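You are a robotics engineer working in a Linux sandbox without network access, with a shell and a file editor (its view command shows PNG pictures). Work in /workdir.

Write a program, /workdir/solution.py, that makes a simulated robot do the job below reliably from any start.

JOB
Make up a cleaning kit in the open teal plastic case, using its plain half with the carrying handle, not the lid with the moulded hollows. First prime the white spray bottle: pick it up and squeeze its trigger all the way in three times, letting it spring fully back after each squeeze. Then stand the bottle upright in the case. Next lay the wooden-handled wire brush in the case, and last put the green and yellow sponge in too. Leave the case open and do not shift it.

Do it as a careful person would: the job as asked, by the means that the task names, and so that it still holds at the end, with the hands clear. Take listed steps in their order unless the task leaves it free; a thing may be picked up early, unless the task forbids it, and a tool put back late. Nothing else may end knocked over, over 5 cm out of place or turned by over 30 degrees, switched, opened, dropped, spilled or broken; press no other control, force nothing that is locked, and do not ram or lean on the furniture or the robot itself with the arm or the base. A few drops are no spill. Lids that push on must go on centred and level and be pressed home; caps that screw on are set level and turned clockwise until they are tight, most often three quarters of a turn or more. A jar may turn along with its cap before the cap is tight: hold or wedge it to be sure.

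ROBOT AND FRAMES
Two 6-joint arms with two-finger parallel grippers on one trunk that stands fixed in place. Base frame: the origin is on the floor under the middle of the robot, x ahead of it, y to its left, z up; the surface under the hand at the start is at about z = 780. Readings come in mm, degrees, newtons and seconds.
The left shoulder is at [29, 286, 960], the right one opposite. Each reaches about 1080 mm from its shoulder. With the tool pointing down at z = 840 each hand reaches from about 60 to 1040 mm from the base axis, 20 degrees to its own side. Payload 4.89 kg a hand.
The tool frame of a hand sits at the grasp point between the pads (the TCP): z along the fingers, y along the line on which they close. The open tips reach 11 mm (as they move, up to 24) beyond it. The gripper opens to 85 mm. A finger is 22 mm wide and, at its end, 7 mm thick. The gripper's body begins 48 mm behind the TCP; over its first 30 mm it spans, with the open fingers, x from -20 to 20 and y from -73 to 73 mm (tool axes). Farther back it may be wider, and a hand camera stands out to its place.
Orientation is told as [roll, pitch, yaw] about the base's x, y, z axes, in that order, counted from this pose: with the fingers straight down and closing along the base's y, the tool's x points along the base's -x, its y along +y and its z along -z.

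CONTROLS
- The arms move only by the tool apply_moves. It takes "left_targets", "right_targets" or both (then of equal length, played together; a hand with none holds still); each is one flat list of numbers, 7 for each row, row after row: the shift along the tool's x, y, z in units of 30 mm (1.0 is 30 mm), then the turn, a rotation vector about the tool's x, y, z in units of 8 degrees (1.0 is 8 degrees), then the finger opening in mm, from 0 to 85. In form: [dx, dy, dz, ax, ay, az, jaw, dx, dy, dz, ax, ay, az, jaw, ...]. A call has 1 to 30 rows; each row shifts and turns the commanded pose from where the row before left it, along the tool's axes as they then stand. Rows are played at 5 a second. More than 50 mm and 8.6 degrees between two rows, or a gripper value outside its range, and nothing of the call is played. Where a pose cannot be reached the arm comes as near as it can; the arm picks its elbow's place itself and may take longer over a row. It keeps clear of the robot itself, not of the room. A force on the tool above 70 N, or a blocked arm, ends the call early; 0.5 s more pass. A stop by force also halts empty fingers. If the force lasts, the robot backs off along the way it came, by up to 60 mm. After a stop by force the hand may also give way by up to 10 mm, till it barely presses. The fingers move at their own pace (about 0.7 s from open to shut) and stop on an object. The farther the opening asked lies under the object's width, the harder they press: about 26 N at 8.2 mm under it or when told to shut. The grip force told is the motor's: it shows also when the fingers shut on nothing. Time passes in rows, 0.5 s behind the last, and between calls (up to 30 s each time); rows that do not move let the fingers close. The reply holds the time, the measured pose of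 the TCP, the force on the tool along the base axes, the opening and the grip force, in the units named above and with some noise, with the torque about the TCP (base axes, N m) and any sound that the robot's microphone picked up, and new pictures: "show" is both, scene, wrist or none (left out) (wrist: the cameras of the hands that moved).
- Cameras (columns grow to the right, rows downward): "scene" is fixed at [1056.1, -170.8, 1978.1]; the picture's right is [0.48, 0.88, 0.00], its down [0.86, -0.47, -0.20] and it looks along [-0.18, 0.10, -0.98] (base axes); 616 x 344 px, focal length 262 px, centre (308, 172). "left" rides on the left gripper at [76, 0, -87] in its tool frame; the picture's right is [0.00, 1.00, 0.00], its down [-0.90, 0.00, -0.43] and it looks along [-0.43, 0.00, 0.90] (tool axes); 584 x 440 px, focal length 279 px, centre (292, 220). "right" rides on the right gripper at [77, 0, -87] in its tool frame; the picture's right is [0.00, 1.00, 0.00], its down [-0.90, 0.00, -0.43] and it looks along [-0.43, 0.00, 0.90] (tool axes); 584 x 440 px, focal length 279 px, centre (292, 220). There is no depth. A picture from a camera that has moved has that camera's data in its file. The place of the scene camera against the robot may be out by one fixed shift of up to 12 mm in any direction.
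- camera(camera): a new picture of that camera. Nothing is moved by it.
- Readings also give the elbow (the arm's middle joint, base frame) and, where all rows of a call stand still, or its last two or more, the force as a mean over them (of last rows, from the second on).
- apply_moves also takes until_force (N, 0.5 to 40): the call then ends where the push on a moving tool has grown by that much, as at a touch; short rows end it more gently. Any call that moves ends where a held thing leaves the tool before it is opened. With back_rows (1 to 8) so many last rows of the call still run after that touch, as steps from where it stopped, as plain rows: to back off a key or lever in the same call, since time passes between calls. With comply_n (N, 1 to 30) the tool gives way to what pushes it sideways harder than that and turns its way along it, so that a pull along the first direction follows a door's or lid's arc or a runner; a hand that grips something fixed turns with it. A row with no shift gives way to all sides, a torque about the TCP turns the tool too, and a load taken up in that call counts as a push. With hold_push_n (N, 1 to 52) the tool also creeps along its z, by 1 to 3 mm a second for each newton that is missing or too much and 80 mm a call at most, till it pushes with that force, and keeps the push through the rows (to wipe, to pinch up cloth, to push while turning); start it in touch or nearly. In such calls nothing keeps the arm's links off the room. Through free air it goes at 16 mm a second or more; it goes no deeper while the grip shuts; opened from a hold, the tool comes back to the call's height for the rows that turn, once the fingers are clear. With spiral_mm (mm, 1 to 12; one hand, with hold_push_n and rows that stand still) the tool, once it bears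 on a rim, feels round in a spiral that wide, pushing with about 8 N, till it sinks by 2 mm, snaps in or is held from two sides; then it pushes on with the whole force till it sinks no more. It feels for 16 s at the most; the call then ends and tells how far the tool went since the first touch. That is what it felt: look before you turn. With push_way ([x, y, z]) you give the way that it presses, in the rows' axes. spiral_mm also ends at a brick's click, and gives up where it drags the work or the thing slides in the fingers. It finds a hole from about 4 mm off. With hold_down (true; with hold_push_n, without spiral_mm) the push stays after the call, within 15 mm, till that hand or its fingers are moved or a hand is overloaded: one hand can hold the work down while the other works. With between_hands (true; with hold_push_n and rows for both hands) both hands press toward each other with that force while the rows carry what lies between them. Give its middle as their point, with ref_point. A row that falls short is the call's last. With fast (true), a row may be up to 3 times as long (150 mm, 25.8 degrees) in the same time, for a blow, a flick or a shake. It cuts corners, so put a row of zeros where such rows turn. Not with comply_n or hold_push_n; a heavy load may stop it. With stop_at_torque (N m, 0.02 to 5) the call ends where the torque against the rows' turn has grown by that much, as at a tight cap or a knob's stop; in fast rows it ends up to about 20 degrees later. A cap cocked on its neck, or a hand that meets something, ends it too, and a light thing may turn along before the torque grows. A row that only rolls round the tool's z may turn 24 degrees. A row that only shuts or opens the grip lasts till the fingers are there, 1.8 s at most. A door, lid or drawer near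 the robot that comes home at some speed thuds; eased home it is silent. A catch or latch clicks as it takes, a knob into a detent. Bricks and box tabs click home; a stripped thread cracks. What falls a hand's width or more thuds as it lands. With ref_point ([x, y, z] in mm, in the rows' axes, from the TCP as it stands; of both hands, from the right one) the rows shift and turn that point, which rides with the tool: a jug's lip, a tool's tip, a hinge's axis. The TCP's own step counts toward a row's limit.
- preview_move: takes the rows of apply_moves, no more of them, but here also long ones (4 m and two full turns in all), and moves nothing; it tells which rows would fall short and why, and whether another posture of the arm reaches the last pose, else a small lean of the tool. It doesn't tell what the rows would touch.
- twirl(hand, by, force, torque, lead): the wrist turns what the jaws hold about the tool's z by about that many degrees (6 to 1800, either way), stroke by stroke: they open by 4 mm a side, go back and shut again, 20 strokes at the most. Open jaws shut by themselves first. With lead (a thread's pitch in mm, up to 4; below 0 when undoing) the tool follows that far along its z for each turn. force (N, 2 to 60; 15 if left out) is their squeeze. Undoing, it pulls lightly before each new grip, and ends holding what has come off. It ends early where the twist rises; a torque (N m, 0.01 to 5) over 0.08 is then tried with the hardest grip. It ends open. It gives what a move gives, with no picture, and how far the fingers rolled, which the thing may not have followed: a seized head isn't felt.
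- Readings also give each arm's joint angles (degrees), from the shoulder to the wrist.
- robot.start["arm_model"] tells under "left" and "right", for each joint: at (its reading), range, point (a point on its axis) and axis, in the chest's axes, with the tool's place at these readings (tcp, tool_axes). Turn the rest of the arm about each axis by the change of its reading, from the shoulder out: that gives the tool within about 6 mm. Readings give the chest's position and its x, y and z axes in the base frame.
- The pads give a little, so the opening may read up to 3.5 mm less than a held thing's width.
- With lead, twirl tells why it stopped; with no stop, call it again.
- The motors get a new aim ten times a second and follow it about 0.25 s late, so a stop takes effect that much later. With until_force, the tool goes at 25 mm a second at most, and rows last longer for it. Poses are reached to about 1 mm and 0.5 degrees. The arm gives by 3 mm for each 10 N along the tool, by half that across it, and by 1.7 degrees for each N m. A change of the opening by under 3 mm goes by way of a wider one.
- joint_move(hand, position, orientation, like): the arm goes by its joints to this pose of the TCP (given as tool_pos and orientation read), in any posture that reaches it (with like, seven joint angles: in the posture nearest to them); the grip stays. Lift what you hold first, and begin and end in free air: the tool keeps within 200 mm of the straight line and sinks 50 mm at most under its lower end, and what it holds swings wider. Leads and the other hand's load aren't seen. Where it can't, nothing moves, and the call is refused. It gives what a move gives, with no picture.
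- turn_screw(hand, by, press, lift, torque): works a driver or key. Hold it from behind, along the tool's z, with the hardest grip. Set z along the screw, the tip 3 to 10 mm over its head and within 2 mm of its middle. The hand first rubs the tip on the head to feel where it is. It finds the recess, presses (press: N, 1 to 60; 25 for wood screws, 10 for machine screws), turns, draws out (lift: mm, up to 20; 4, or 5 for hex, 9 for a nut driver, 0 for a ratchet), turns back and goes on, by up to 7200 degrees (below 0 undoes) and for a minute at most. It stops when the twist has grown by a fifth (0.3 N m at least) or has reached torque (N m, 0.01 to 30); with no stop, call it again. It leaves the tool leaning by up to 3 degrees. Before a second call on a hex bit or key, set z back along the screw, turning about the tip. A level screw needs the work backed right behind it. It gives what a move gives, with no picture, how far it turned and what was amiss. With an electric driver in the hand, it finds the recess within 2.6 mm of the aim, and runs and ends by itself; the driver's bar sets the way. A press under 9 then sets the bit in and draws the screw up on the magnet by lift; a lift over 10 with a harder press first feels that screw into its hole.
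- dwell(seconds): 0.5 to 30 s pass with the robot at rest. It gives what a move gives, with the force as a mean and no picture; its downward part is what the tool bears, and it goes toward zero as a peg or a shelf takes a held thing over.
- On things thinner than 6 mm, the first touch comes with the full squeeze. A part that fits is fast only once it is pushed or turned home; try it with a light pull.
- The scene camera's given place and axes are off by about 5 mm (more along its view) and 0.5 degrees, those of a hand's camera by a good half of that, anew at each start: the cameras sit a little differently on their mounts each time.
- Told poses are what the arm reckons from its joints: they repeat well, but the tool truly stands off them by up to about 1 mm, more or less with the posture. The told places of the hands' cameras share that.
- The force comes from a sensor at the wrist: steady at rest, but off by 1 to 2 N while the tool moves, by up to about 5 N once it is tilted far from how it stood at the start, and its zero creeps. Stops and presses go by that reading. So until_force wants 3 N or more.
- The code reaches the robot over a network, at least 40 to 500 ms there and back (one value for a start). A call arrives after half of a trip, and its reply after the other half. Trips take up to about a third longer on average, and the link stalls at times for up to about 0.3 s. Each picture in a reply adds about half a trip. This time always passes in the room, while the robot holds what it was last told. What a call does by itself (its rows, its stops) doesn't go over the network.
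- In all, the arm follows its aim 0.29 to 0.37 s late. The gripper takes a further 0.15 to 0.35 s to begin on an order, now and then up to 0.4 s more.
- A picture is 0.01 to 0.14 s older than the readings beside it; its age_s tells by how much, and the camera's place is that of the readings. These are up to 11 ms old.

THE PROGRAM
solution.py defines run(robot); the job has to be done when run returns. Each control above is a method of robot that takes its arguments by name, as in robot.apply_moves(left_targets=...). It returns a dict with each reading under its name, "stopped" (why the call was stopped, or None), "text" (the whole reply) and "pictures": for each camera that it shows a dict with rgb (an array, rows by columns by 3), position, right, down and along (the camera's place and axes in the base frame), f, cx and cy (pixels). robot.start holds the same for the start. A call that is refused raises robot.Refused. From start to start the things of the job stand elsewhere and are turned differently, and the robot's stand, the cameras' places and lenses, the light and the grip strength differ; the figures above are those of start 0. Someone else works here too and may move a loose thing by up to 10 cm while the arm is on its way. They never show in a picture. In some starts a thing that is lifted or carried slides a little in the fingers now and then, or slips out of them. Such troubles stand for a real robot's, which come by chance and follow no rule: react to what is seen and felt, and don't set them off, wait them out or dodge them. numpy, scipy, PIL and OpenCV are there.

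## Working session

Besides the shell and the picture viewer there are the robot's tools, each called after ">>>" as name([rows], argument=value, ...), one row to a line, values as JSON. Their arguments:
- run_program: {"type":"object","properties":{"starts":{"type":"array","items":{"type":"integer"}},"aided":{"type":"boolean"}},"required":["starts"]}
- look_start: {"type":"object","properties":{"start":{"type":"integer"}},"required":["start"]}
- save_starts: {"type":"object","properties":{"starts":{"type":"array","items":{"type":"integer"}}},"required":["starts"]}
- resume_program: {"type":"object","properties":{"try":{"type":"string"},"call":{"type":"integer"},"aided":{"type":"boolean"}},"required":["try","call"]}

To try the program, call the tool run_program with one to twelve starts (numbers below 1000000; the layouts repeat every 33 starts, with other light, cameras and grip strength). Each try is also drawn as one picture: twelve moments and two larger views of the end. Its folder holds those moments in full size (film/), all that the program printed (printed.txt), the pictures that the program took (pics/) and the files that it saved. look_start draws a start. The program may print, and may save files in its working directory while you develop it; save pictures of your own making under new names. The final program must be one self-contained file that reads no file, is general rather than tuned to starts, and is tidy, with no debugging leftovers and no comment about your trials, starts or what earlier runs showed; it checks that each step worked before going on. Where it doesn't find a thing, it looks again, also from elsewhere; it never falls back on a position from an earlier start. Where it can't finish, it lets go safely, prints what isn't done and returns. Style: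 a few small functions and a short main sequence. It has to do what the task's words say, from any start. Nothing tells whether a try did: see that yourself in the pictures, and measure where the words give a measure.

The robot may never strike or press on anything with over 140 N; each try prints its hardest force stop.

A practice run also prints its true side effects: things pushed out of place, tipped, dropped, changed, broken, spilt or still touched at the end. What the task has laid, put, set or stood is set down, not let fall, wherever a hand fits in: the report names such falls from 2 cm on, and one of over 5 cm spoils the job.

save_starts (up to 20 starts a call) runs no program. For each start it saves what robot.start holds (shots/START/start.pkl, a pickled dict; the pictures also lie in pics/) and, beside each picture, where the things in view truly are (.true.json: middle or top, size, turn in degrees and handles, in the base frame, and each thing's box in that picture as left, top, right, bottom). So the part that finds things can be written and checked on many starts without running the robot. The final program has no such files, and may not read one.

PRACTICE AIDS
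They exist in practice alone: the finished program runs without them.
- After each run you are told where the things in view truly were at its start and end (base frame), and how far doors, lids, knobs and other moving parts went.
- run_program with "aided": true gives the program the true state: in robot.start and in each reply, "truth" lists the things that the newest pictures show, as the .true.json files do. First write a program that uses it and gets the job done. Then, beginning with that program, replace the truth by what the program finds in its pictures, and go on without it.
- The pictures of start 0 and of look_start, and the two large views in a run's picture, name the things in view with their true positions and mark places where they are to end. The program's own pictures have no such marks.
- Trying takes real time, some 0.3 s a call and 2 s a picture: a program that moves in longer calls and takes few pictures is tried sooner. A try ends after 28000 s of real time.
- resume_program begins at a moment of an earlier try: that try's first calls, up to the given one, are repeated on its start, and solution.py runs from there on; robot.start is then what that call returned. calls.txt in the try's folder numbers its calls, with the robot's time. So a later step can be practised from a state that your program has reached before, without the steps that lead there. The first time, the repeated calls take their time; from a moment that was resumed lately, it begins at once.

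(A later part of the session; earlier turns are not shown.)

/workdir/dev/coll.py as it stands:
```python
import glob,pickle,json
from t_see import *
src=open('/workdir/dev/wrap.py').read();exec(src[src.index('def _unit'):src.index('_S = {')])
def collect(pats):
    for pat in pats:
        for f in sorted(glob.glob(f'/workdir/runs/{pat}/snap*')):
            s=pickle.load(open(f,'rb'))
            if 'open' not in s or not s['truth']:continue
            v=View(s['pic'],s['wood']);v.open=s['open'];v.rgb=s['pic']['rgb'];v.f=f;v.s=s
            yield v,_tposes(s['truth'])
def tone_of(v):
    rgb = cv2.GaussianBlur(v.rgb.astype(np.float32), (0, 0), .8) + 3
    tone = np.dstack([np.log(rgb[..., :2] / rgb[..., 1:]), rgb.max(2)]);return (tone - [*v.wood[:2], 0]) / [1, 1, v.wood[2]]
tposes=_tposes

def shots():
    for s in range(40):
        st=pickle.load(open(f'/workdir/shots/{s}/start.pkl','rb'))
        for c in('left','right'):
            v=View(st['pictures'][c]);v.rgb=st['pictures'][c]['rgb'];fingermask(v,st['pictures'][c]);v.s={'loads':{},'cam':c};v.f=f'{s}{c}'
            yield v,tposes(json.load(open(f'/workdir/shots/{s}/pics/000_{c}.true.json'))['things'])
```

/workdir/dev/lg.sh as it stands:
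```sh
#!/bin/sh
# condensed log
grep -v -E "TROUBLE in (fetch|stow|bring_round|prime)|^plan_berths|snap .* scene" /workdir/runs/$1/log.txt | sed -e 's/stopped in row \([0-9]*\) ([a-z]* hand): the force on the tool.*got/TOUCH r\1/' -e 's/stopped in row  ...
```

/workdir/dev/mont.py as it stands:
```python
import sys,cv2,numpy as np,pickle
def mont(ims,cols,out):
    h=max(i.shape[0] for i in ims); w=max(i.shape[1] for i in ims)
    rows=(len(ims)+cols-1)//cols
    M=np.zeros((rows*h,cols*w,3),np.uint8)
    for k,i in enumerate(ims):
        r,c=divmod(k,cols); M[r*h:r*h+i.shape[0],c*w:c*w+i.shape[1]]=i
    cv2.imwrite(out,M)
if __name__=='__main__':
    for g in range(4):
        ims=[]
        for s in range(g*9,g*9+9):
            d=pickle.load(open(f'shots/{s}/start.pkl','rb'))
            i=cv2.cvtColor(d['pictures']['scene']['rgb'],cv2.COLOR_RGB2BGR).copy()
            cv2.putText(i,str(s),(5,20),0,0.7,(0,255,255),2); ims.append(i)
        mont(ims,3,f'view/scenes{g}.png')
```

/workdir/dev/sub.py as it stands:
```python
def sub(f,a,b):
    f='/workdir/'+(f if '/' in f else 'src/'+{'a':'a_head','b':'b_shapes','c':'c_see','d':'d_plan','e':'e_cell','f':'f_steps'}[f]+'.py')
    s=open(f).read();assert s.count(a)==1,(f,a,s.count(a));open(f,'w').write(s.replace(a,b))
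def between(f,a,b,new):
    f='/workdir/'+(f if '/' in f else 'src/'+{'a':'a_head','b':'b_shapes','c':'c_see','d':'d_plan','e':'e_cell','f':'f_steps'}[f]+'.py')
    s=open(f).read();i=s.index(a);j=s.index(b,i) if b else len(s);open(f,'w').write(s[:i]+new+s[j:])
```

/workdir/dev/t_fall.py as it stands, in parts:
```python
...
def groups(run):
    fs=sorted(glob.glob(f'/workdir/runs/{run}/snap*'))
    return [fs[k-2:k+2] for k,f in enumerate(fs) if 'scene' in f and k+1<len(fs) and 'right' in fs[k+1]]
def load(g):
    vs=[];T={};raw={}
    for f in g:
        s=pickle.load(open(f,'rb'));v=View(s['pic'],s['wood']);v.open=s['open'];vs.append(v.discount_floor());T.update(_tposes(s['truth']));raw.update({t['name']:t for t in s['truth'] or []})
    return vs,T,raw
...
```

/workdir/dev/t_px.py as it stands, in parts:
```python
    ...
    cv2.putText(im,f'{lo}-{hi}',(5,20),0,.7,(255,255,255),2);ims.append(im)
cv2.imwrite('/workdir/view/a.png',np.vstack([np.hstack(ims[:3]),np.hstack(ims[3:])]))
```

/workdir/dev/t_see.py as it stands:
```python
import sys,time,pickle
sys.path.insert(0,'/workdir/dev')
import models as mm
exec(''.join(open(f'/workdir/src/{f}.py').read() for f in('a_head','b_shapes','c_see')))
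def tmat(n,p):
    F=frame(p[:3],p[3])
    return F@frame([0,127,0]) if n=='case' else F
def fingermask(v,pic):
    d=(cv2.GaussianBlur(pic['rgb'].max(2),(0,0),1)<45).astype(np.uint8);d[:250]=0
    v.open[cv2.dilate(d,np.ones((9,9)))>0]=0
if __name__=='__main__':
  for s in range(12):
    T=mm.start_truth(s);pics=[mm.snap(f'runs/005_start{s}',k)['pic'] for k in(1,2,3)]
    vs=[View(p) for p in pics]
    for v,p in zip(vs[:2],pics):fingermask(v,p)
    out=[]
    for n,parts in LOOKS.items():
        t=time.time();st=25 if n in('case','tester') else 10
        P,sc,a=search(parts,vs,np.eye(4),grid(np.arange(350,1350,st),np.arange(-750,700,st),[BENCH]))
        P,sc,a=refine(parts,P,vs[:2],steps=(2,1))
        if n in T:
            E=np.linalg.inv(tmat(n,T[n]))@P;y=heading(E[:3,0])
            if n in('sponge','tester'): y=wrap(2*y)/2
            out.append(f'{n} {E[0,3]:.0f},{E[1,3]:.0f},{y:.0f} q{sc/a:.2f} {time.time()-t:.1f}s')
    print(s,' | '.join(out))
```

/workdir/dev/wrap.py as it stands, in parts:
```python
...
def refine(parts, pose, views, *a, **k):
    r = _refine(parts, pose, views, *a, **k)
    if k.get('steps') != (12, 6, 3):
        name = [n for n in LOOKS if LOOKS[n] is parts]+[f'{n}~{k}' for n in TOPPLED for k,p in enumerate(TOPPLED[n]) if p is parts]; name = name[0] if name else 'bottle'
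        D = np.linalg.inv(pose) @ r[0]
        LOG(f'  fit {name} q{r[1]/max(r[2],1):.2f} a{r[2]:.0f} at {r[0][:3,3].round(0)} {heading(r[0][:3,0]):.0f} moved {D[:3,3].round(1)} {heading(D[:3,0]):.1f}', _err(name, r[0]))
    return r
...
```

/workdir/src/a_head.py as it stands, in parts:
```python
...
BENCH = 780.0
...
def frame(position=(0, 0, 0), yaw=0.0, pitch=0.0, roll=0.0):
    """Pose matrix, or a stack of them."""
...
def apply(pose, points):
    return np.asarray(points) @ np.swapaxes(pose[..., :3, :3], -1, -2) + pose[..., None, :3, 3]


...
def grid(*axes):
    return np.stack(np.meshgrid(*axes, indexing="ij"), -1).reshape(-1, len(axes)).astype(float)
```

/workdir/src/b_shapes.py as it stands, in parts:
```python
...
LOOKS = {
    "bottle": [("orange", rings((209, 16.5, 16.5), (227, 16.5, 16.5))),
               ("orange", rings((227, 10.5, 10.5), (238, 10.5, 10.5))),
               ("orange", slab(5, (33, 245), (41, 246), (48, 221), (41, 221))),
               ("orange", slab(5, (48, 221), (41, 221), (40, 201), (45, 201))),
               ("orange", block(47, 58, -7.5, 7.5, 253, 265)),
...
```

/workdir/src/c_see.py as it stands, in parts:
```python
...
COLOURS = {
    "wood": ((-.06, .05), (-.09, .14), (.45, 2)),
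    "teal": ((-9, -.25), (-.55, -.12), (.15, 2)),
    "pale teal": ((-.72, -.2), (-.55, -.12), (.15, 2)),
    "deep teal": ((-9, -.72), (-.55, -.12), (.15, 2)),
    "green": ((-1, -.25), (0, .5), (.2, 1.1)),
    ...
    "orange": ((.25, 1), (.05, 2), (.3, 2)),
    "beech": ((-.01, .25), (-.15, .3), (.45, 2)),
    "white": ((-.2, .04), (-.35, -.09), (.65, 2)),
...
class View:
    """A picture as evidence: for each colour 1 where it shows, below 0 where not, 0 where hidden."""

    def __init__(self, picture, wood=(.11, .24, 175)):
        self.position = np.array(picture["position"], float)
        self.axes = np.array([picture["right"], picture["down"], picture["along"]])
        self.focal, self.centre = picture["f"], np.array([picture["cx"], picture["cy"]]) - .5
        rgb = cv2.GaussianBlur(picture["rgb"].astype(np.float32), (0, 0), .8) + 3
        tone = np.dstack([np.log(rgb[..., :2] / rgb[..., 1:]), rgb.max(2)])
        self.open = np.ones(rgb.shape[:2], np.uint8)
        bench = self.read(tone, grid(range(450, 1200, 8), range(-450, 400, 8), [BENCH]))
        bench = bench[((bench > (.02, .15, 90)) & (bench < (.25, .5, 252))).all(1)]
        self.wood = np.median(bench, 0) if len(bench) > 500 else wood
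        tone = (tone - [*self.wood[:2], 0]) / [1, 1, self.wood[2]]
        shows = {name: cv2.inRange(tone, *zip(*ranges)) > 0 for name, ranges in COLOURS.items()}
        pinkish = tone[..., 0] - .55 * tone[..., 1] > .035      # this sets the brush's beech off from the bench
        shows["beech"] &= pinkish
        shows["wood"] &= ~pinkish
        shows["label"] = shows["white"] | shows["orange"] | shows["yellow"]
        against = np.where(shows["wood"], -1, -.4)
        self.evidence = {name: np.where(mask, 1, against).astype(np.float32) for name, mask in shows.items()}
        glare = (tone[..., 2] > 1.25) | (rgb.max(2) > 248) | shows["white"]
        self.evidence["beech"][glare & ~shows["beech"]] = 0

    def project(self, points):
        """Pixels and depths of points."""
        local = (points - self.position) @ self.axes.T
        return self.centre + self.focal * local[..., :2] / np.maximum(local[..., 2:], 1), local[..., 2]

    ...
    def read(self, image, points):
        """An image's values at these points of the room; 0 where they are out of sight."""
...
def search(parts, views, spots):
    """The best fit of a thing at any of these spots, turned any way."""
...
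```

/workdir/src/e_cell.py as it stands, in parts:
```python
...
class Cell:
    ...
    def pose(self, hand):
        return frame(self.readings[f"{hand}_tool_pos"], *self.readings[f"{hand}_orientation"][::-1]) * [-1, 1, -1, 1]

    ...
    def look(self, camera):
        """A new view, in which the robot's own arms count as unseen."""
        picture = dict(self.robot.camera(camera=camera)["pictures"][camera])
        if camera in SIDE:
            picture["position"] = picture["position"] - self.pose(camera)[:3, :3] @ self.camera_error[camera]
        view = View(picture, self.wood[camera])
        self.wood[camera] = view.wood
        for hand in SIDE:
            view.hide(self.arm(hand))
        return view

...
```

```bash
cd /workdir/dev; cat > t_brush.py <<'E'
from t_fall import *
# true fit against best false fit for the brush, on saved surveys
def tone_of(pic,wood):
    rgb = cv2.GaussianBlur(pic['rgb'].astype(np.float32), (0, 0), .8) + 3
    tone = np.dstack([np.log(rgb[..., :2] / rgb[..., 1:]), rgb.max(2)]);return (tone - [*wood[:2], 0]) / [1, 1, wood[2]],rgb
def variant(name,v,pic):
    if name=='src':return
    t,rgb=tone_of(pic,v.wood);t0,t1,b=np.moveaxis(t,-1,0);clip=rgb.max(2)>248
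    wood=v.evidence['wood']>0;white=cv2.inRange(t,*zip(*COLOURS['white']))>0
    pk=t0-.55*t1
    base=(t0>-.03)&(t0<.25)&(t1>-.15)&(t1<.3)&(b>.65)&((pk>.035)|(clip&(t0>.04)))
    hi=(b>1.0)&(t1<-.07)&(t1>-.3)&(t0>-.13)&(t0<.1)
    e=np.where(wood,-1,-.4)
    if name=='B':e[clip|(b>1.25)]=0;e[hi]=.5;e[base]=1
    if name=='C':e[clip|(b>1.25)]=0;e[hi]=0;e[base]=1
    if name=='D':
        e[clip|(b>1.25)]=0;near=cv2.dilate(np.uint8(base),np.ones((9,9)))>0;e[hi]=0;e[hi&near]=1;e[base]=1
    v.evidence['beech']=e.astype(np.float32)
runs=sorted(r.split('/')[-1] for p in sys.argv[2:] for r in glob.glob('/workdir/runs/'+p))
spots=grid(np.arange(350,1250,10),np.arange(-700,700,10),[BENCH])
for run in runs:
    gs=groups(run)
    if not gs:continue
    g=gs[0];vs,T,raw=load(g)
    if 'brush' not in T:continue
    out=[];P=T['brush'][0]
    for name in sys.argv[1].split(','):
        for v,f in zip(vs,g):variant(name,v,pickle.load(open(f,'rb'))['pic'])
        a=refine(LOOKS['brush'],P,vs,steps=(6,3));fl=refine(LOOKS['brush'],P@frame(yaw=180),vs,steps=(6,3))
        f=search(LOOKS['brush'],vs,spots[np.linalg.norm(spots-P[:3,3],axis=1)>170])
        s=search(LOOKS['brush'],vs,spots);ok=np.abs(s.pose-P)[:3,3].max()<20 and (s.pose[:3,0]@P[:3,0])>.95
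        out.append(f"{name}{'+' if ok else '-'} {a.evidence:.0f} q{a.evidence/a.area:.2f} fl{fl.evidence/max(a.evidence,1):.2f} F{f.evidence/max(a.evidence,1):.2f}")
    print(run[4:],' | '.join(out),flush=True)
E
(python3 t_brush.py src,B,C,D '013_start4*' > /tmp/a.txt &  python3 t_brush.py src,B,C,D '013_start5*' '011*' '010_start3' > /tmp/b.txt; wait); cat /tmp/a.txt /tmp/b.txt
```

```text
start41 src- 1131 q0.19 fl1.08 F0.81 | B+ 1416 q0.23 fl0.90 F0.66 | C- 1101 q0.18 fl0.98 F0.80 | D+ 1670 q0.28 fl0.84 F0.53
start42 src- -314 q-0.11 fl-502.20 F418.80 | B- 125 q0.04 fl-0.70 F3.55 | C- -275 q-0.09 fl-468.40 F375.20 | D+ 190 q0.07 fl-0.20 F2.21
start43 src+ 3605 q0.80 fl0.79 F0.02 | B+ 3592 q0.80 fl0.79 F-0.04 | C+ 3586 q0.80 fl0.79 F0.07 | D+ 3598 q0.80 fl0.79 F0.01
start44 src+ 524 q0.11 fl-0.12 F0.62 | B- 600 q0.12 fl0.01 F0.13 | C+ 449 q0.09 fl-0.32 F0.44 | D+ 748 q0.15 fl0.21 F0.26
start45 src+ 2145 q0.72 fl0.69 F0.20 | B+ 2141 q0.72 fl0.71 F0.18 | C+ 2042 q0.68 fl0.70 F0.19 | D+ 2239 q0.75 fl0.72 F0.18
start46 src+ 3546 q0.58 fl0.61 F1.00 | B+ 3667 q0.60 fl0.64 F0.97 | C+ 3538 q0.58 fl0.63 F0.99 | D+ 3784 q0.62 fl0.65 F0.99
start47 src+ 3260 q0.52 fl0.63 F0.99 | B+ 3431 q0.54 fl0.70 F1.01 | C+ 3267 q0.52 fl0.66 F1.01 | D+ 3612 q0.56 fl0.72 F1.00
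start48 src+ 4283 q0.87 fl0.75 F0.08 | B+ 3957 q0.80 fl0.80 F0.05 | C+ 3942 q0.80 fl0.80 F0.02 | D+ 3971 q0.81 fl0.80 F0.04
start49 src+ 2268 q0.71 fl0.72 F0.40 | B+ 2128 q0.67 fl0.74 F0.04 | C+ 2085 q0.66 fl0.73 F0.01 | D+ 2171 q0.68 fl0.74 F0.06
start3 src+ 2977 q0.33 fl0.58 F0.06 | B+ 3032 q0.34 fl0.63 F1.00 | C+ 2772 q0.31 fl0.60 F0.05 | D+ 3258 q0.36 fl0.66 F0.04
start2 src+ 2119 q0.78 fl0.82 F0.07 | B+ 2171 q0.80 fl0.81 F-0.09 | C+ 2109 q0.78 fl0.80 F0.04 | D+ 2234 q0.83 fl0.81 F0.04
start24 src+ 2312 q0.67 fl0.90 F0.21 | B+ 2249 q0.65 fl0.90 F0.30 | C+ 2240 q0.65 fl0.90 F0.21 | D+ 2259 q0.66 fl0.90 F0.20
start4 src+ 1421 q0.46 fl0.60 F0.75 | B+ 1539 q0.49 fl0.63 F0.77 | C+ 1432 q0.46 fl0.62 F0.67 | D+ 1645 q0.53 fl0.65 F0.73
start5 src+ 1526 q0.26 fl0.67 F0.24 | B+ 2115 q0.35 fl0.75 F0.26 | C+ 1769 q0.30 fl0.71 F0.27 | D+ 2393 q0.40 fl0.78 F0.22
start6 src+ 2814 q0.69 fl0.80 F0.25 | B+ 2658 q0.67 fl0.81 F0.24 | C+ 2648 q0.67 fl0.81 F0.23 | D+ 2666 q0.67 fl0.81 F0.23
start7 src+ 3681 q0.72 fl0.81 F0.16 | B+ 3478 q0.70 fl0.86 F0.11 | C+ 3442 q0.69 fl0.86 F0.11 | D+ 3513 q0.71 fl0.86 F0.11
start50 src+ 3384 q0.62 fl0.74 F0.16 | B+ 3156 q0.58 fl0.72 F0.18 | C+ 3065 q0.56 fl0.72 F0.14 | D+ 3251 q0.60 fl0.72 F0.17
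start51 src+ 2933 q0.70 fl0.80 F0.13 | B+ 2975 q0.71 fl0.80 F0.27 | C+ 2950 q0.71 fl0.80 F0.24 | D+ 2999 q0.72 fl0.80 F0.29
start52 src+ 3468 q0.69 fl0.82 F1.01 | B+ 3293 q0.66 fl0.82 F1.02 | C+ 3176 q0.64 fl0.81 F1.02 | D+ 3410 q0.69 fl0.83 F1.00
```

```bash
cd /workdir/dev; cat > z_brush.py <<'E'
from coll import *
from mont import mont
import sys
ims=[]
for a in sys.argv[1:]:
    run,k=a.split(':');f=glob.glob(f'/workdir/runs/{run}/snap_{int(k):03d}*')[0];s=pickle.load(open(f,'rb'))
    v=View(s['pic'],s['wood']);v.rgb=s['pic']['rgb'];T=tposes(s['truth']);t=tone_of(v)
    px=v.project(apply(T['brush'][0],np.vstack([p[1] for p in LOOKS['brush']])))[0];c=(px.min(0)+px.max(0))/2;h=max(np.ptp(px,axis=0).max()/2+15,40)
    def crop(im):return cv2.warpAffine(im,np.array([[1,0,h-c[0]],[0,1,h-c[1]]])*(130/h),(260,260))
    def g(x,lo,hi):return cv2.cvtColor(np.uint8(np.clip((x-lo)/(hi-lo),0,1)*255),cv2.COLOR_GRAY2BGR)
    col=[crop(v.rgb[...,::-1].copy()),crop(g(t[...,0]-.55*t[...,1],-.05,.1)),crop(g(t[...,1],-.15,.15)),crop(g(v.evidence['beech'],-1,1))]
    cv2.putText(col[0],a[4:]+' %.2f %.2f %d'%tuple(v.wood),(2,14),0,.45,(255,0,0),1);ims.append(np.vstack(col))
cv2.imwrite('/workdir/view/a.png',np.hstack(ims))
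E
python3 z_brush.py 013_start42:1 013_start42:19 013_start42:18 013_start44:1 013_start44:2 013_start41:2 011_start5:1; echo ok
```

```text
ok
```

View /workdir/view/a.png

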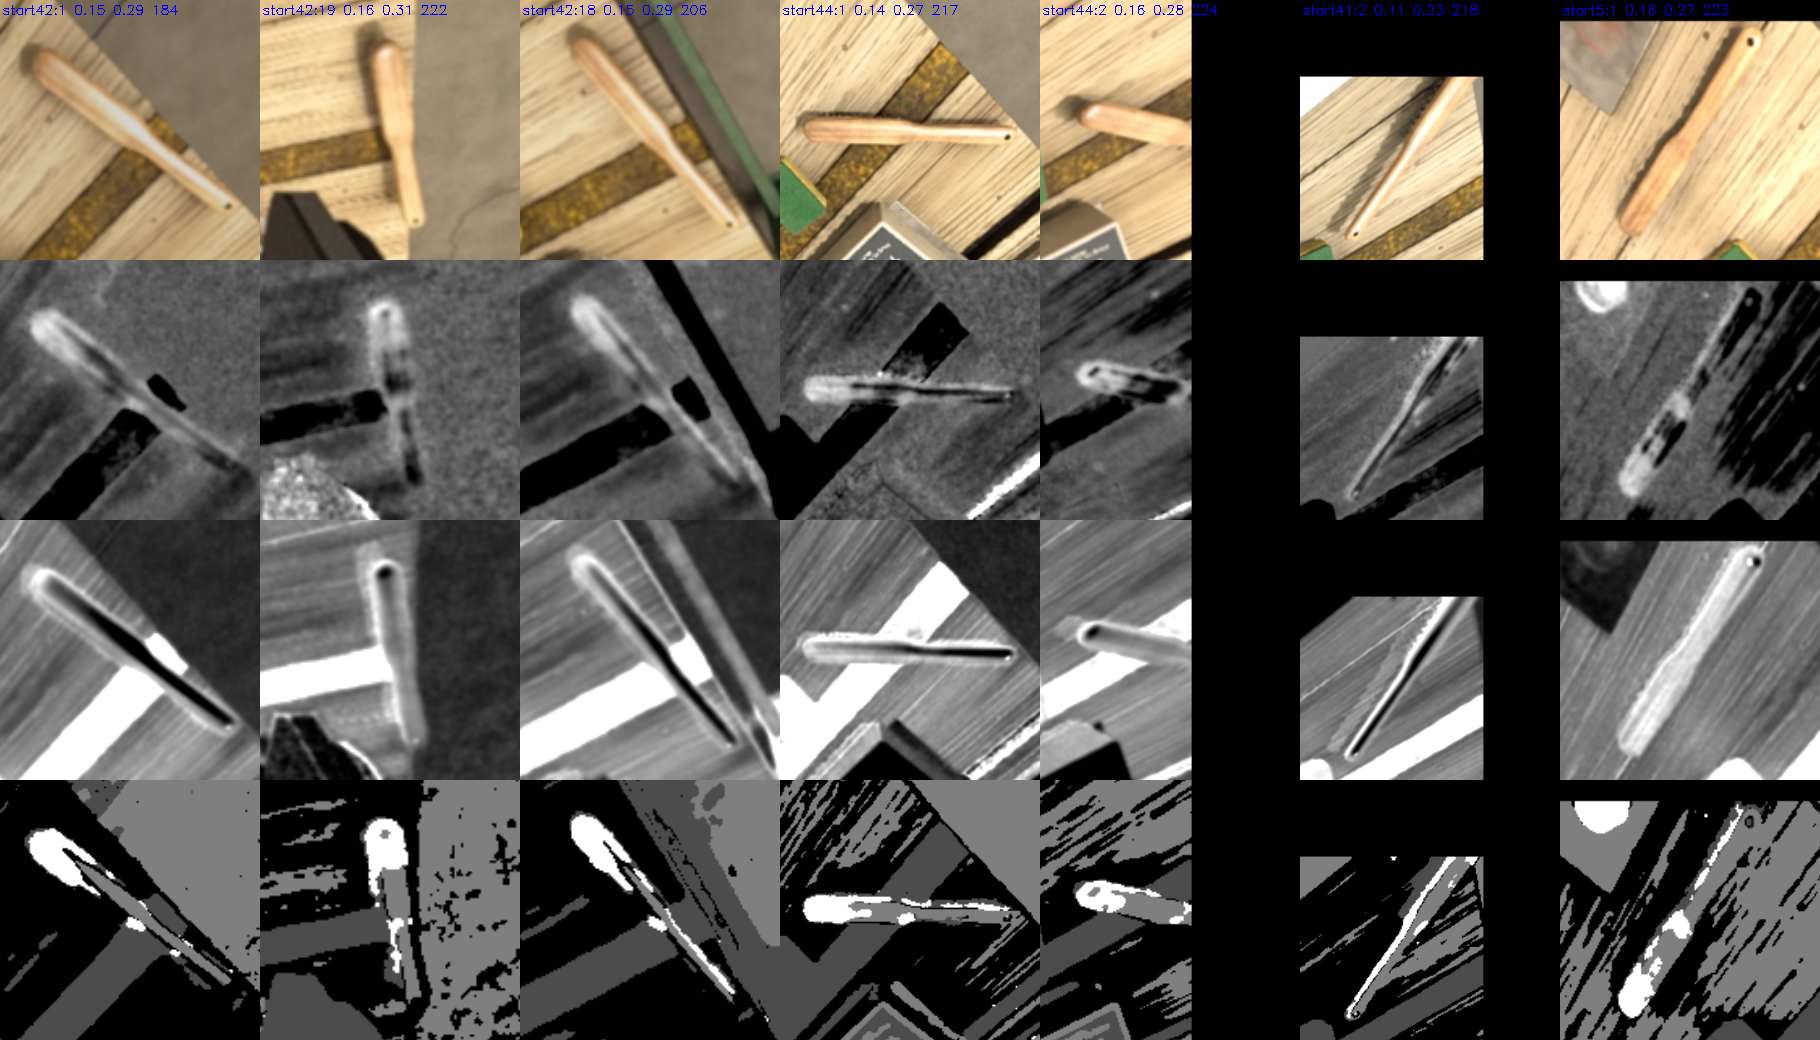

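```bash
cd /workdir/dev; cat > t_px.py <<'E'
from coll import *
rng=np.random.default_rng(0);P=[];N=[];ids=[]
def mask(v,parts,pose):
    m=np.zeros(v.open.shape,np.uint8)
    for c,k in parts:
        px,d=v.project(apply(pose,k))
        if d.min()>15 and abs(px).max()<5000:cv2.fillConvexPoly(m,cv2.convexHull(np.int32(16*px)),1,shift=4)
    return m
seen={}
for v,T in collect(['007*','010*','011*','013*']):
    run=v.f.split('/')[3];seen[run]=seen.get(run,0)+1
    if v.s['cam']=='scene' or 'brush' not in T or v.s['loads'] or (T['brush'][1] or 0)>3 or v.axes[2,2]>-.6 or seen[run]>26:continue
    t=tone_of(v);t=np.dstack([t,t[...,2]*v.wood[2]]);m=mask(v,LOOKS['brush'][:2],T['brush'][0]);ok=v.open>0
    bm=mask(v,LOOKS['bottle'],T['bottle'][0]) if 'bottle' in T else 0*m
    ok&=cv2.dilate(bm,np.ones((9,9)))==0
    pos=(cv2.erode(m,np.ones((3,3)))>0)&ok&(t[...,2]>.5)
    if pos.sum()<150:continue
    w=cv2.morphologyEx(np.uint8(v.evidence['wood']>0),cv2.MORPH_OPEN,np.ones((9,9)))
    if not w.any():continue
    hull=cv2.fillConvexPoly(0*w,cv2.convexHull(cv2.findNonZero(w)),1)>0
    neg=(cv2.dilate(m,np.ones((11,11)))==0)&ok&(hull|(cv2.dilate(m,np.ones((61,61)))>0))
    P.append(t[pos][rng.integers(pos.sum(),size=300)]);N.append(t[neg][rng.integers(neg.sum(),size=1500)]);ids.append(v.f)
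pickle.dump((np.array(P),np.array(N),ids),open('px.pkl','wb'));print(len(P))
E
python3 t_px.py; cat > t_px2.py <<'E'
import pickle,numpy as np
from scipy.optimize import minimize
P,N,ids=pickle.load(open('px.pkl','rb'))
def box(t):return (t[...,0]>-.1)&(t[...,0]<.25)&(t[...,1]>-.22)&(t[...,1]<.3)&(t[...,2]>.5)
print('box',box(P).mean(),box(N).mean())
def fit(name,feat):
    p=feat(P[box(P)]);n=feat(N[box(N)]);X=np.vstack([p,n]);y=np.r_[np.ones(len(p)),-np.ones(len(n))];w=np.where(y>0,1.,1.)
    s=X.std(0)+(X.std(0)==0);X=X/s
    def L(c):
        z=y*(X@c);return (w*np.logaddexp(0,-z)).mean(),-(X.T@(w*y/(1+np.exp(np.clip(z,-50,50)))))/len(y)
    r=minimize(L,np.zeros(X.shape[1]),jac=True,method='L-BFGS-B',options={'maxiter':2000});c=r.x/s
    sp=np.where(box(P),feat(P)@c,-9);sn=np.where(box(N),feat(N)@c,-9)
    out=[]
    for fp in(.01,.02,.04):
        th=np.quantile(sn,1-fp);q=(sp>th).mean(1);out.append('th%.1f %.2f/%.2f/%.2f'%(th,q.mean(),np.percentile(q,10),q.min()))
    print(name,'loss %.4f'%r.fun,c.round(2),*out)
def F(*fs):return lambda t:np.stack([np.ones(t.shape[:-1])]+[f(*np.moveaxis(t,-1,0))+0*t[...,0] for f in fs],-1)
a=lambda t0,t1,b,m:t0;c=lambda t0,t1,b,m:t1;d=lambda t0,t1,b,m:b-1;ab=lambda t0,t1,b,m:abs(t1);cl=lambda t0,t1,b,m:np.clip((m-240)/15,0,1)
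fit('t0 t1',F(a,c));fit('+b',F(a,c,d));fit('+|t1|',F(a,c,d,ab));fit('+clip',F(a,c,d,ab,cl));fit('b clip',F(a,c,d,cl))
fit('+clip*t1',F(a,c,d,cl,lambda t0,t1,b,m:cl(t0,t1,b,m)*t1))
fit('+clip*|t1|',F(a,c,d,cl,ab,lambda t0,t1,b,m:cl(t0,t1,b,m)*t1,lambda t0,t1,b,m:cl(t0,t1,b,m)*abs(t1),lambda t0,t1,b,m:cl(t0,t1,b,m)*t0))
fit('+abs',F(a,c,d,ab,lambda t0,t1,b,m:(m-200)/200))
E
python3 t_px2.py
```

```text
213
box 0.9774021909233177 0.5959906103286385
t0 t1 loss 0.2122 [ -3.13  78.36 -27.45] th-0.4 0.85/0.51/0.15 th-1.2 0.87/0.59/0.22 th-1.8 0.89/0.63/0.33
+b loss 0.1530 [ -3.56  75.5  -13.83  10.49] th-0.9 0.89/0.63/0.36 th-1.4 0.90/0.67/0.42 th-1.9 0.91/0.70/0.46
+|t1| loss 0.1383 [ -4.28  71.97 -16.12  10.48  19.03] th-0.6 0.89/0.62/0.28 th-1.3 0.91/0.66/0.38 th-1.9 0.92/0.73/0.46
+clip loss 0.1148 [ -4.64  80.47 -19.16   8.46  16.3    4.68] th-0.5 0.92/0.78/0.39 th-1.7 0.94/0.84/0.49 th-2.4 0.95/0.87/0.55
b clip loss 0.1237 [ -4.04  84.68 -18.76   8.2    5.17] th-0.5 0.91/0.75/0.38 th-1.8 0.94/0.84/0.48 th-2.4 0.95/0.86/0.54
+clip*t1 loss 0.1229 [ -4.04  84.   -16.38   8.39   4.75 -12.85] th-0.6 0.91/0.76/0.38 th-1.8 0.94/0.83/0.49 th-2.4 0.95/0.88/0.53
+clip*|t1| loss 0.1139 [ -4.66  83.1  -20.05   8.48   4.12  15.65   9.71   0.42 -29.98] th-0.5 0.92/0.78/0.39 th-1.7 0.94/0.87/0.49 th-2.5 0.95/0.90/0.55
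+abs loss 0.1214 [ -4.01  78.49 -18.03   3.77  22.13   9.16] th-0.8 0.91/0.74/0.50 th-1.4 0.93/0.79/0.52 th-2.0 0.94/0.83/0.54
```

```bash
cd /workdir/dev; python3 - <<'E'
s=open('t_brush.py').read()
s=s.replace("    v.evidence['beech']=e.astype","""    if name[0] in'EFG':
        pink=t0-.22*t1+.1*(b-1)+.06*np.clip((rgb.max(2)-240)/15,0,1);box=cv2.inRange(t,(-.1,-.22,.5),(.25,.3,2))>0
        th,w={'E':(.025,.02),'F':(.02,.02),'G':(.03,.03)}[name]
        e=np.where(box,np.clip((pink-th)/w,-1,1),-.6)
    v.evidence['beech']=e.astype""").replace("'brush'],vs,spots[np.linalg.norm(spots-P[:3,3],axis=1)>170])","'brush'],vs,spots[np.linalg.norm(spots-P[:3,3],axis=1)>230])")
open('t_brush.py','w').write(s)
E
(python3 t_brush.py E,F,G '013_start4*' > /tmp/a.txt &  python3 t_brush.py E,F,G '013_start5*' '011*' '010_start3' > /tmp/b.txt; wait); cat /tmp/a.txt /tmp/b.txt
```

```text
start41 E+ 3426 q0.55 fl0.66 F-0.05 | F+ 3704 q0.59 fl0.70 F-0.04 | G+ 2979 q0.48 fl0.62 F-0.04
start42 E+ 120 q0.04 fl-0.29 F-1.64 | F+ 443 q0.15 fl0.65 F-0.40 | G+ -86 q-0.03 fl-230.53 F-251.68
start43 E+ 3998 q0.89 fl0.82 F0.00 | F+ 4073 q0.91 fl0.84 F-0.02 | G+ 3913 q0.87 fl0.82 F0.00
start44 E+ 1672 q0.34 fl0.58 F-0.05 | F+ 1871 q0.38 fl0.64 F0.00 | G+ 1436 q0.29 fl0.51 F-0.06
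start45 E+ 2359 q0.79 fl0.74 F0.00 | F+ 2437 q0.82 fl0.76 F0.01 | G+ 2221 q0.74 fl0.73 F-0.01
start46 E+ 4857 q0.80 fl0.77 F1.01 | F+ 5005 q0.82 fl0.79 F1.01 | G+ 4582 q0.75 fl0.75 F1.01
start47 E+ 4814 q0.75 fl0.75 F1.01 | F+ 4954 q0.76 fl0.77 F1.01 | G+ 4621 q0.72 fl0.74 F1.01
start48 E+ 4407 q0.88 fl0.76 F0.26 | F+ 4488 q0.90 fl0.76 F0.34 | G+ 4295 q0.86 fl0.75 F0.11
start49 E+ 2427 q0.78 fl0.75 F-0.05 | F+ 2474 q0.79 fl0.76 F-0.04 | G+ 2350 q0.75 fl0.75 F-0.05
start3 E+ 3640 q0.41 fl0.62 F-0.04 | F+ 3822 q0.43 fl0.63 F-0.04 | G+ 3316 q0.38 fl0.59 F-0.05
start2 E+ 2393 q0.90 fl0.83 F-0.06 | F+ 2442 q0.91 fl0.86 F-0.06 | G+ 2288 q0.86 fl0.82 F-0.06
start24 E+ 2764 q0.80 fl0.90 F0.12 | F+ 2841 q0.83 fl0.91 F0.14 | G+ 2647 q0.77 fl0.90 F0.11
start4 E+ 2299 q0.75 fl0.78 F0.07 | F+ 2403 q0.78 fl0.81 F0.10 | G+ 2177 q0.71 fl0.77 F0.05
start5 E+ 2604 q0.44 fl0.83 F0.03 | F+ 2925 q0.49 fl0.84 F0.04 | G+ 2294 q0.39 fl0.80 F-0.14
start6 E+ 2888 q0.73 fl0.79 F-0.02 | F+ 2966 q0.75 fl0.80 F1.01 | G+ 2840 q0.71 fl0.79 F-0.03
start7 E+ 4034 q0.80 fl0.80 F-0.16 | F+ 4170 q0.81 fl0.80 F-0.08 | G+ 3861 q0.77 fl0.80 F-0.16
start50 E+ 4070 q0.75 fl0.81 F-0.01 | F+ 4191 q0.76 fl0.81 F0.00 | G+ 3901 q0.71 fl0.79 F-0.02
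start51 E+ 3347 q0.80 fl0.81 F-0.01 | F+ 3418 q0.82 fl0.82 F0.01 | G+ 3208 q0.77 fl0.81 F-0.02
start52 E+ 4318 q0.87 fl0.83 F0.99 | F+ 4440 q0.89 fl0.84 F1.00 | G+ 4096 q0.83 fl0.81 F1.00
```

```bash
cd /workdir/dev; sed -i "s/{'E':(.025,.02),'F':(.02,.02),'G':(.03,.03)}/{'E':(.015,.02),'F':(.01,.02),'G':(.012,.012)}/" t_brush.py
(python3 t_brush.py E,F,G '013_start4[1-58]' > /tmp/a.txt &  python3 t_brush.py E,F,G '013_start5[01]' '011*' '010_start3' > /tmp/b.txt; wait); cat /tmp/a.txt /tmp/b.txt
```

```text
start41 E+ 3940 q0.63 fl0.73 F-0.02 | F+ 4142 q0.65 fl0.76 F0.03 | G+ 4143 q0.66 fl0.75 F0.01
start42 E+ 776 q0.27 fl0.82 F-0.10 | F+ 1083 q0.37 fl0.91 F0.07 | G+ 991 q0.35 fl0.91 F0.06
start43 E+ 4144 q0.92 fl0.86 F0.12 | F+ 4209 q0.94 fl0.89 F0.27 | G+ 4195 q0.93 fl0.86 F0.25
start44 E+ 2064 q0.42 fl0.69 F0.14 | F+ 2248 q0.46 fl0.74 F0.24 | G+ 2204 q0.45 fl0.72 F0.22
start45 E+ 2500 q0.84 fl0.78 F0.57 | F+ 2552 q0.87 fl0.80 F0.66 | G+ 2556 q0.87 fl0.80 F0.10
start48 E+ 4563 q0.92 fl0.77 F0.41 | F- 4625 q0.93 fl0.77 F0.74 | G- 4624 q0.93 fl0.76 F0.94
start3 E+ 3980 q0.45 fl0.64 F0.00 | F+ 4116 q0.47 fl0.68 F0.05 | G+ 4100 q0.47 fl0.64 F0.05
start2 E+ 2481 q0.93 fl0.89 F0.16 | F+ 2511 q0.94 fl0.92 F0.03 | G+ 2506 q0.94 fl0.91 F0.21
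start24 E+ 2908 q0.85 fl0.91 F0.16 | F+ 2966 q0.86 fl0.92 F0.19 | G+ 2954 q0.86 fl0.91 F0.17
start4 E+ 2497 q0.81 fl0.83 F1.00 | F+ 2581 q0.84 fl0.85 F0.21 | G+ 2556 q0.84 fl0.85 F0.26
start5 E+ 3234 q0.54 fl0.86 F0.16 | F+ 3523 q0.59 fl0.89 F0.24 | G+ 3459 q0.58 fl0.86 F0.13
start6 E+ 3058 q0.76 fl0.80 F1.01 | F+ 3147 q0.78 fl0.81 F0.17 | G+ 3093 q0.76 fl0.81 F0.11
start7 E+ 4298 q0.84 fl0.80 F0.09 | F+ 4414 q0.86 fl0.80 F0.25 | G+ 4373 q0.85 fl0.80 F0.26
start50 E+ 4277 q0.77 fl0.82 F0.99 | F+ 4359 q0.79 fl0.83 F0.99 | G+ 4325 q0.78 fl0.84 F1.01
start51 E+ 3478 q0.83 fl0.83 F0.03 | F+ 3533 q0.85 fl0.85 F0.08 | G+ 3519 q0.84 fl0.83 F0.08
```

```bash
cd /workdir/dev; python3 - <<'E'
from sub import *
sub('c','''    "beech": ((-.01, .25), (-.15, .3), (.45, 2)),''','''    "beech": ((-.1, .25), (-.22, .3), (.5, 2)),''')
sub('c','''    def __init__(self, picture, wood=(.11, .24, 175)):''','''    def __init__(self, picture, wood=(.13, .3, 175), leeway=.14):''')
sub('c','''        bench = bench[((bench > (.02, .15, 90)) & (bench < (.25, .5, 252))).all(1)]
''','''        bench = bench[(np.abs(bench - [*wood[:2], 171]) < (leeway, leeway, 81)).all(1)]
''')
between('c','''        pinkish = tone''','''    def project''','''        # Beech is a little pinker than the bench. Glare and overexposure take some of that away.
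        pink = (tone - [0, 0, 1]) @ [1, -.22, .1] + .06 * np.clip((rgb.max(2) - 240) / 15, 0, 1)
        shows["wood"] &= pink < .04
        shows["label"] = shows["white"] | shows["orange"] | shows["yellow"]
        against = np.where(shows["wood"], -1, -.4)
        self.evidence = {name: np.where(mask, 1, against).astype(np.float32) for name, mask in shows.items()}
        self.evidence["beech"] = np.where(shows["beech"], np.clip(50 * (pink - .018), -1, 1), -.6)

''')
sub('e','View(picture, self.wood[camera])','View(picture, self.wood[camera], .06)')
E
sed -n 20,45p ../src/c_see.py; cat sub.py; ./lg.sh 013_start52 | grep -n -B8 -A4 "did not get\|no clear" | head -80
```

```text
class View:
    """A picture as evidence: for each colour 1 where it shows, below 0 where not, 0 where hidden."""

    def __init__(self, picture, wood=(.13, .3, 175), leeway=.14):
        self.position = np.array(picture["position"], float)
        self.axes = np.array([picture["right"], picture["down"], picture["along"]])
        self.focal, self.centre = picture["f"], np.array([picture["cx"], picture["cy"]]) - .5
        rgb = cv2.GaussianBlur(picture["rgb"].astype(np.float32), (0, 0), .8) + 3
        tone = np.dstack([np.log(rgb[..., :2] / rgb[..., 1:]), rgb.max(2)])
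        self.open = np.ones(rgb.shape[:2], np.uint8)
        bench = self.read(tone, grid(range(450, 1200, 8), range(-450, 400, 8), [BENCH]))
        bench = bench[(np.abs(bench - [*wood[:2], 171]) < (leeway, leeway, 81)).all(1)]
        self.wood = np.median(bench, 0) if len(bench) > 500 else wood
        tone = (tone - [*self.wood[:2], 0]) / [1, 1, self.wood[2]]
        shows = {name: cv2.inRange(tone, *zip(*ranges)) > 0 for name, ranges in COLOURS.items()}
        # Beech is a little pinker than the bench. Glare and overexposure take some of that away.
        pink = (tone - [0, 0, 1]) @ [1, -.22, .1] + .06 * np.clip((rgb.max(2) - 240) / 15, 0, 1)
        shows["wood"] &= pink < .04
        shows["label"] = shows["white"] | shows["orange"] | shows["yellow"]
        against = np.where(shows["wood"], -1, -.4)
        self.evidence = {name: np.where(mask, 1, against).astype(np.float32) for name, mask in shows.items()}
        self.evidence["beech"] = np.where(shows["beech"], np.clip(50 * (pink - .018), -1, 1), -.6)

    def project(self, points):
        """Pixels and depths of points."""
        local = (points - self.position) @ self.axes.T
def sub(f,a,b):
    f='/workdir/'+(f if '/' in f else 'src/'+{'a':'a_head','b':'b_shapes','c':'c_see','d':'d_plan','e':'e_cell','f':'f_steps'}[f]+'.py')
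    s=open(f).read();assert s.count(a)==1,(f,a,s.count(a));open(f,'w').write(s.replace(a,b))
def between(f,a,b,new):
    f='/workdir/'+(f if '/' in f else 'src/'+{'a':'a_head','b':'b_shapes','c':'c_see','d':'d_plan','e':'e_cell','f':'f_steps'}[f]+'.py')
    s=open(f).read();i=s.index(a);j=s.index(b,i) if b else len(s);open(f,'w').write(s[:i]+new+s[j:])
38- #23 snap 7 right
39- fit bottle q-0.41 a10437 at [756 -89 780.] -53 moved [21.1 74.3 0 ] 28.1 ERR [20.8 73.9 -0 ] yaw 27.3 pitch -0.0 tt 0
40-TROUBLE in take_hold the bottle is not where it was expected
41-let_go
42- #24 t63.7 r n1 [678,-77,1125,-81,60] F[-1.0,1.0,-2.9] w85.3/85.3 g0.1 
43- #25 t65.7 r n8 [678,-78,1188,-81,60] F[-1.3,1.3,-3.0] w85.3/85.3 g0.0 
44-survey
45- #26 t69.5 l n18 [619,237,1295,-19,19] F[-0.4,-0.4,0.5] w85.3/85.3 g0.1 
46:TROUBLE in survey the left arm did not get where it was sent (None)
47-let_go
48-survey
49- #27 t72.4 l n10 [450,330,1270,15,5] F[0.2,-1.1,0.7] w85.3/85.3 g0.0 
50- #28 t79.3 r n30 [520,-150,1300,30,5] F[0.1,0.0,-0.2] w85.3/85.3 g0.0 
--
90- #48 snap 17 right
91- fit bottle q-0.41 a9075 at [ 820 -196 780.] -58 moved [134.9 118.9 0 ] 22.2 ERR [137 119 -0.] yaw 21.5 pitch -0.0 tt 0
92-TROUBLE in take_hold the bottle is not where it was expected
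93-let_go
94- #49 t140.3 r n1 [681,-79,1124,-81,60] F[-0.1,0.4,-2.7] w85.3/85.3 g0.1 
95- #50 t142.4 r n8 [681,-80,1188,-80,60] F[-1.0,1.0,-2.7] w85.3/85.3 g0.1 
96-survey
97- #51 t146.0 l n17 [627,229,1269,-19,19] F[-0.4,-0.5,0.1] w85.3/85.3 g0.1 
98:TROUBLE in survey the left arm did not get where it was sent (None)
99-let_go
100-survey
101- #52 t148.9 l n10 [449,331,1270,15,5] F[-0.4,-0.7,0.5] w85.3/85.3 g0.1 
102- #53 t155.7 r n30 [520,-150,1300,30,5] F[0.2,-0.6,-0.6] w85.3/85.3 g0.1 
--
142- #73 snap 27 right
143- fit bottle q-0.41 a9133 at [ 835 -192 780.] -53 moved [138.1 129.3 0 ] 26.0 ERR [135.7 133.6 -0 ] yaw 27.4 pitch -0.0 tt 0
144-TROUBLE in take_hold the bottle is not where it was expected
145-let_go
146- #74 t213.7 r n1 [679,-79,1126,-79,60] F[-0.6,0.2,-2.6] w85.3/85.3 g0.1 
147- #75 t216.2 r n8 [679,-81,1210,-78,60] F[-1.1,0.4,-1.8] w85.3/85.3 g0.1 
148-survey
149- #76 t219.8 l n16 [635,235,1255,-20,20] F[-0.3,-0.3,0.9] w85.3/85.3 g0.2 
150:TROUBLE in survey the left arm did not get where it was sent (None)
151-let_go
152-survey
153- #77 t222.6 l n10 [450,331,1270,15,5] F[0.2,-0.7,0.2] w85.3/85.3 g0.1 
154- #78 t229.3 r n29 [520,-150,1300,30,5] F[0.8,0.0,0.0] w85.3/85.3 g0.1 
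--
204- #105 snap 38 right
205- fit bottle q-0.40 a7560 at [696 -9 780.] -62 moved [-69 24.5 0 ] 18.3 ERR [-68.3 28.4 -0 ] yaw 16.8 pitch -0.0 tt 0
206-TROUBLE in take_hold the bottle is not where it was expected
207-let_go
208- #106 t307.1 r n1 [684,-78,1124,-81,60] F[-0.9,0.3,-2.9] w85.3/85.3 g0.1 
209- #107 t309.1 r n8 [684,-79,1186,-80,60] F[-0.8,1.0,-2.8] w85.3/85.3 g0.1 
210-survey
211- #108 t312.8 l n17 [626,229,1270,-19,19] F[0.1,-0.9,1.0] w85.3/85.3 g0.1 
212:TROUBLE in survey the left arm did not get where it was sent (None)
213-let_go
214-survey
215- #109 t315.7 l n10 [449,330,1269,15,5] F[0.0,-0.5,0.9] w85.3/85.3 g0.1 
216- #110 t322.5 r n30 [520,-150,1300,30,5] F[0.5,0.3,-0.7] w85.3/85.3 g0.0 
```

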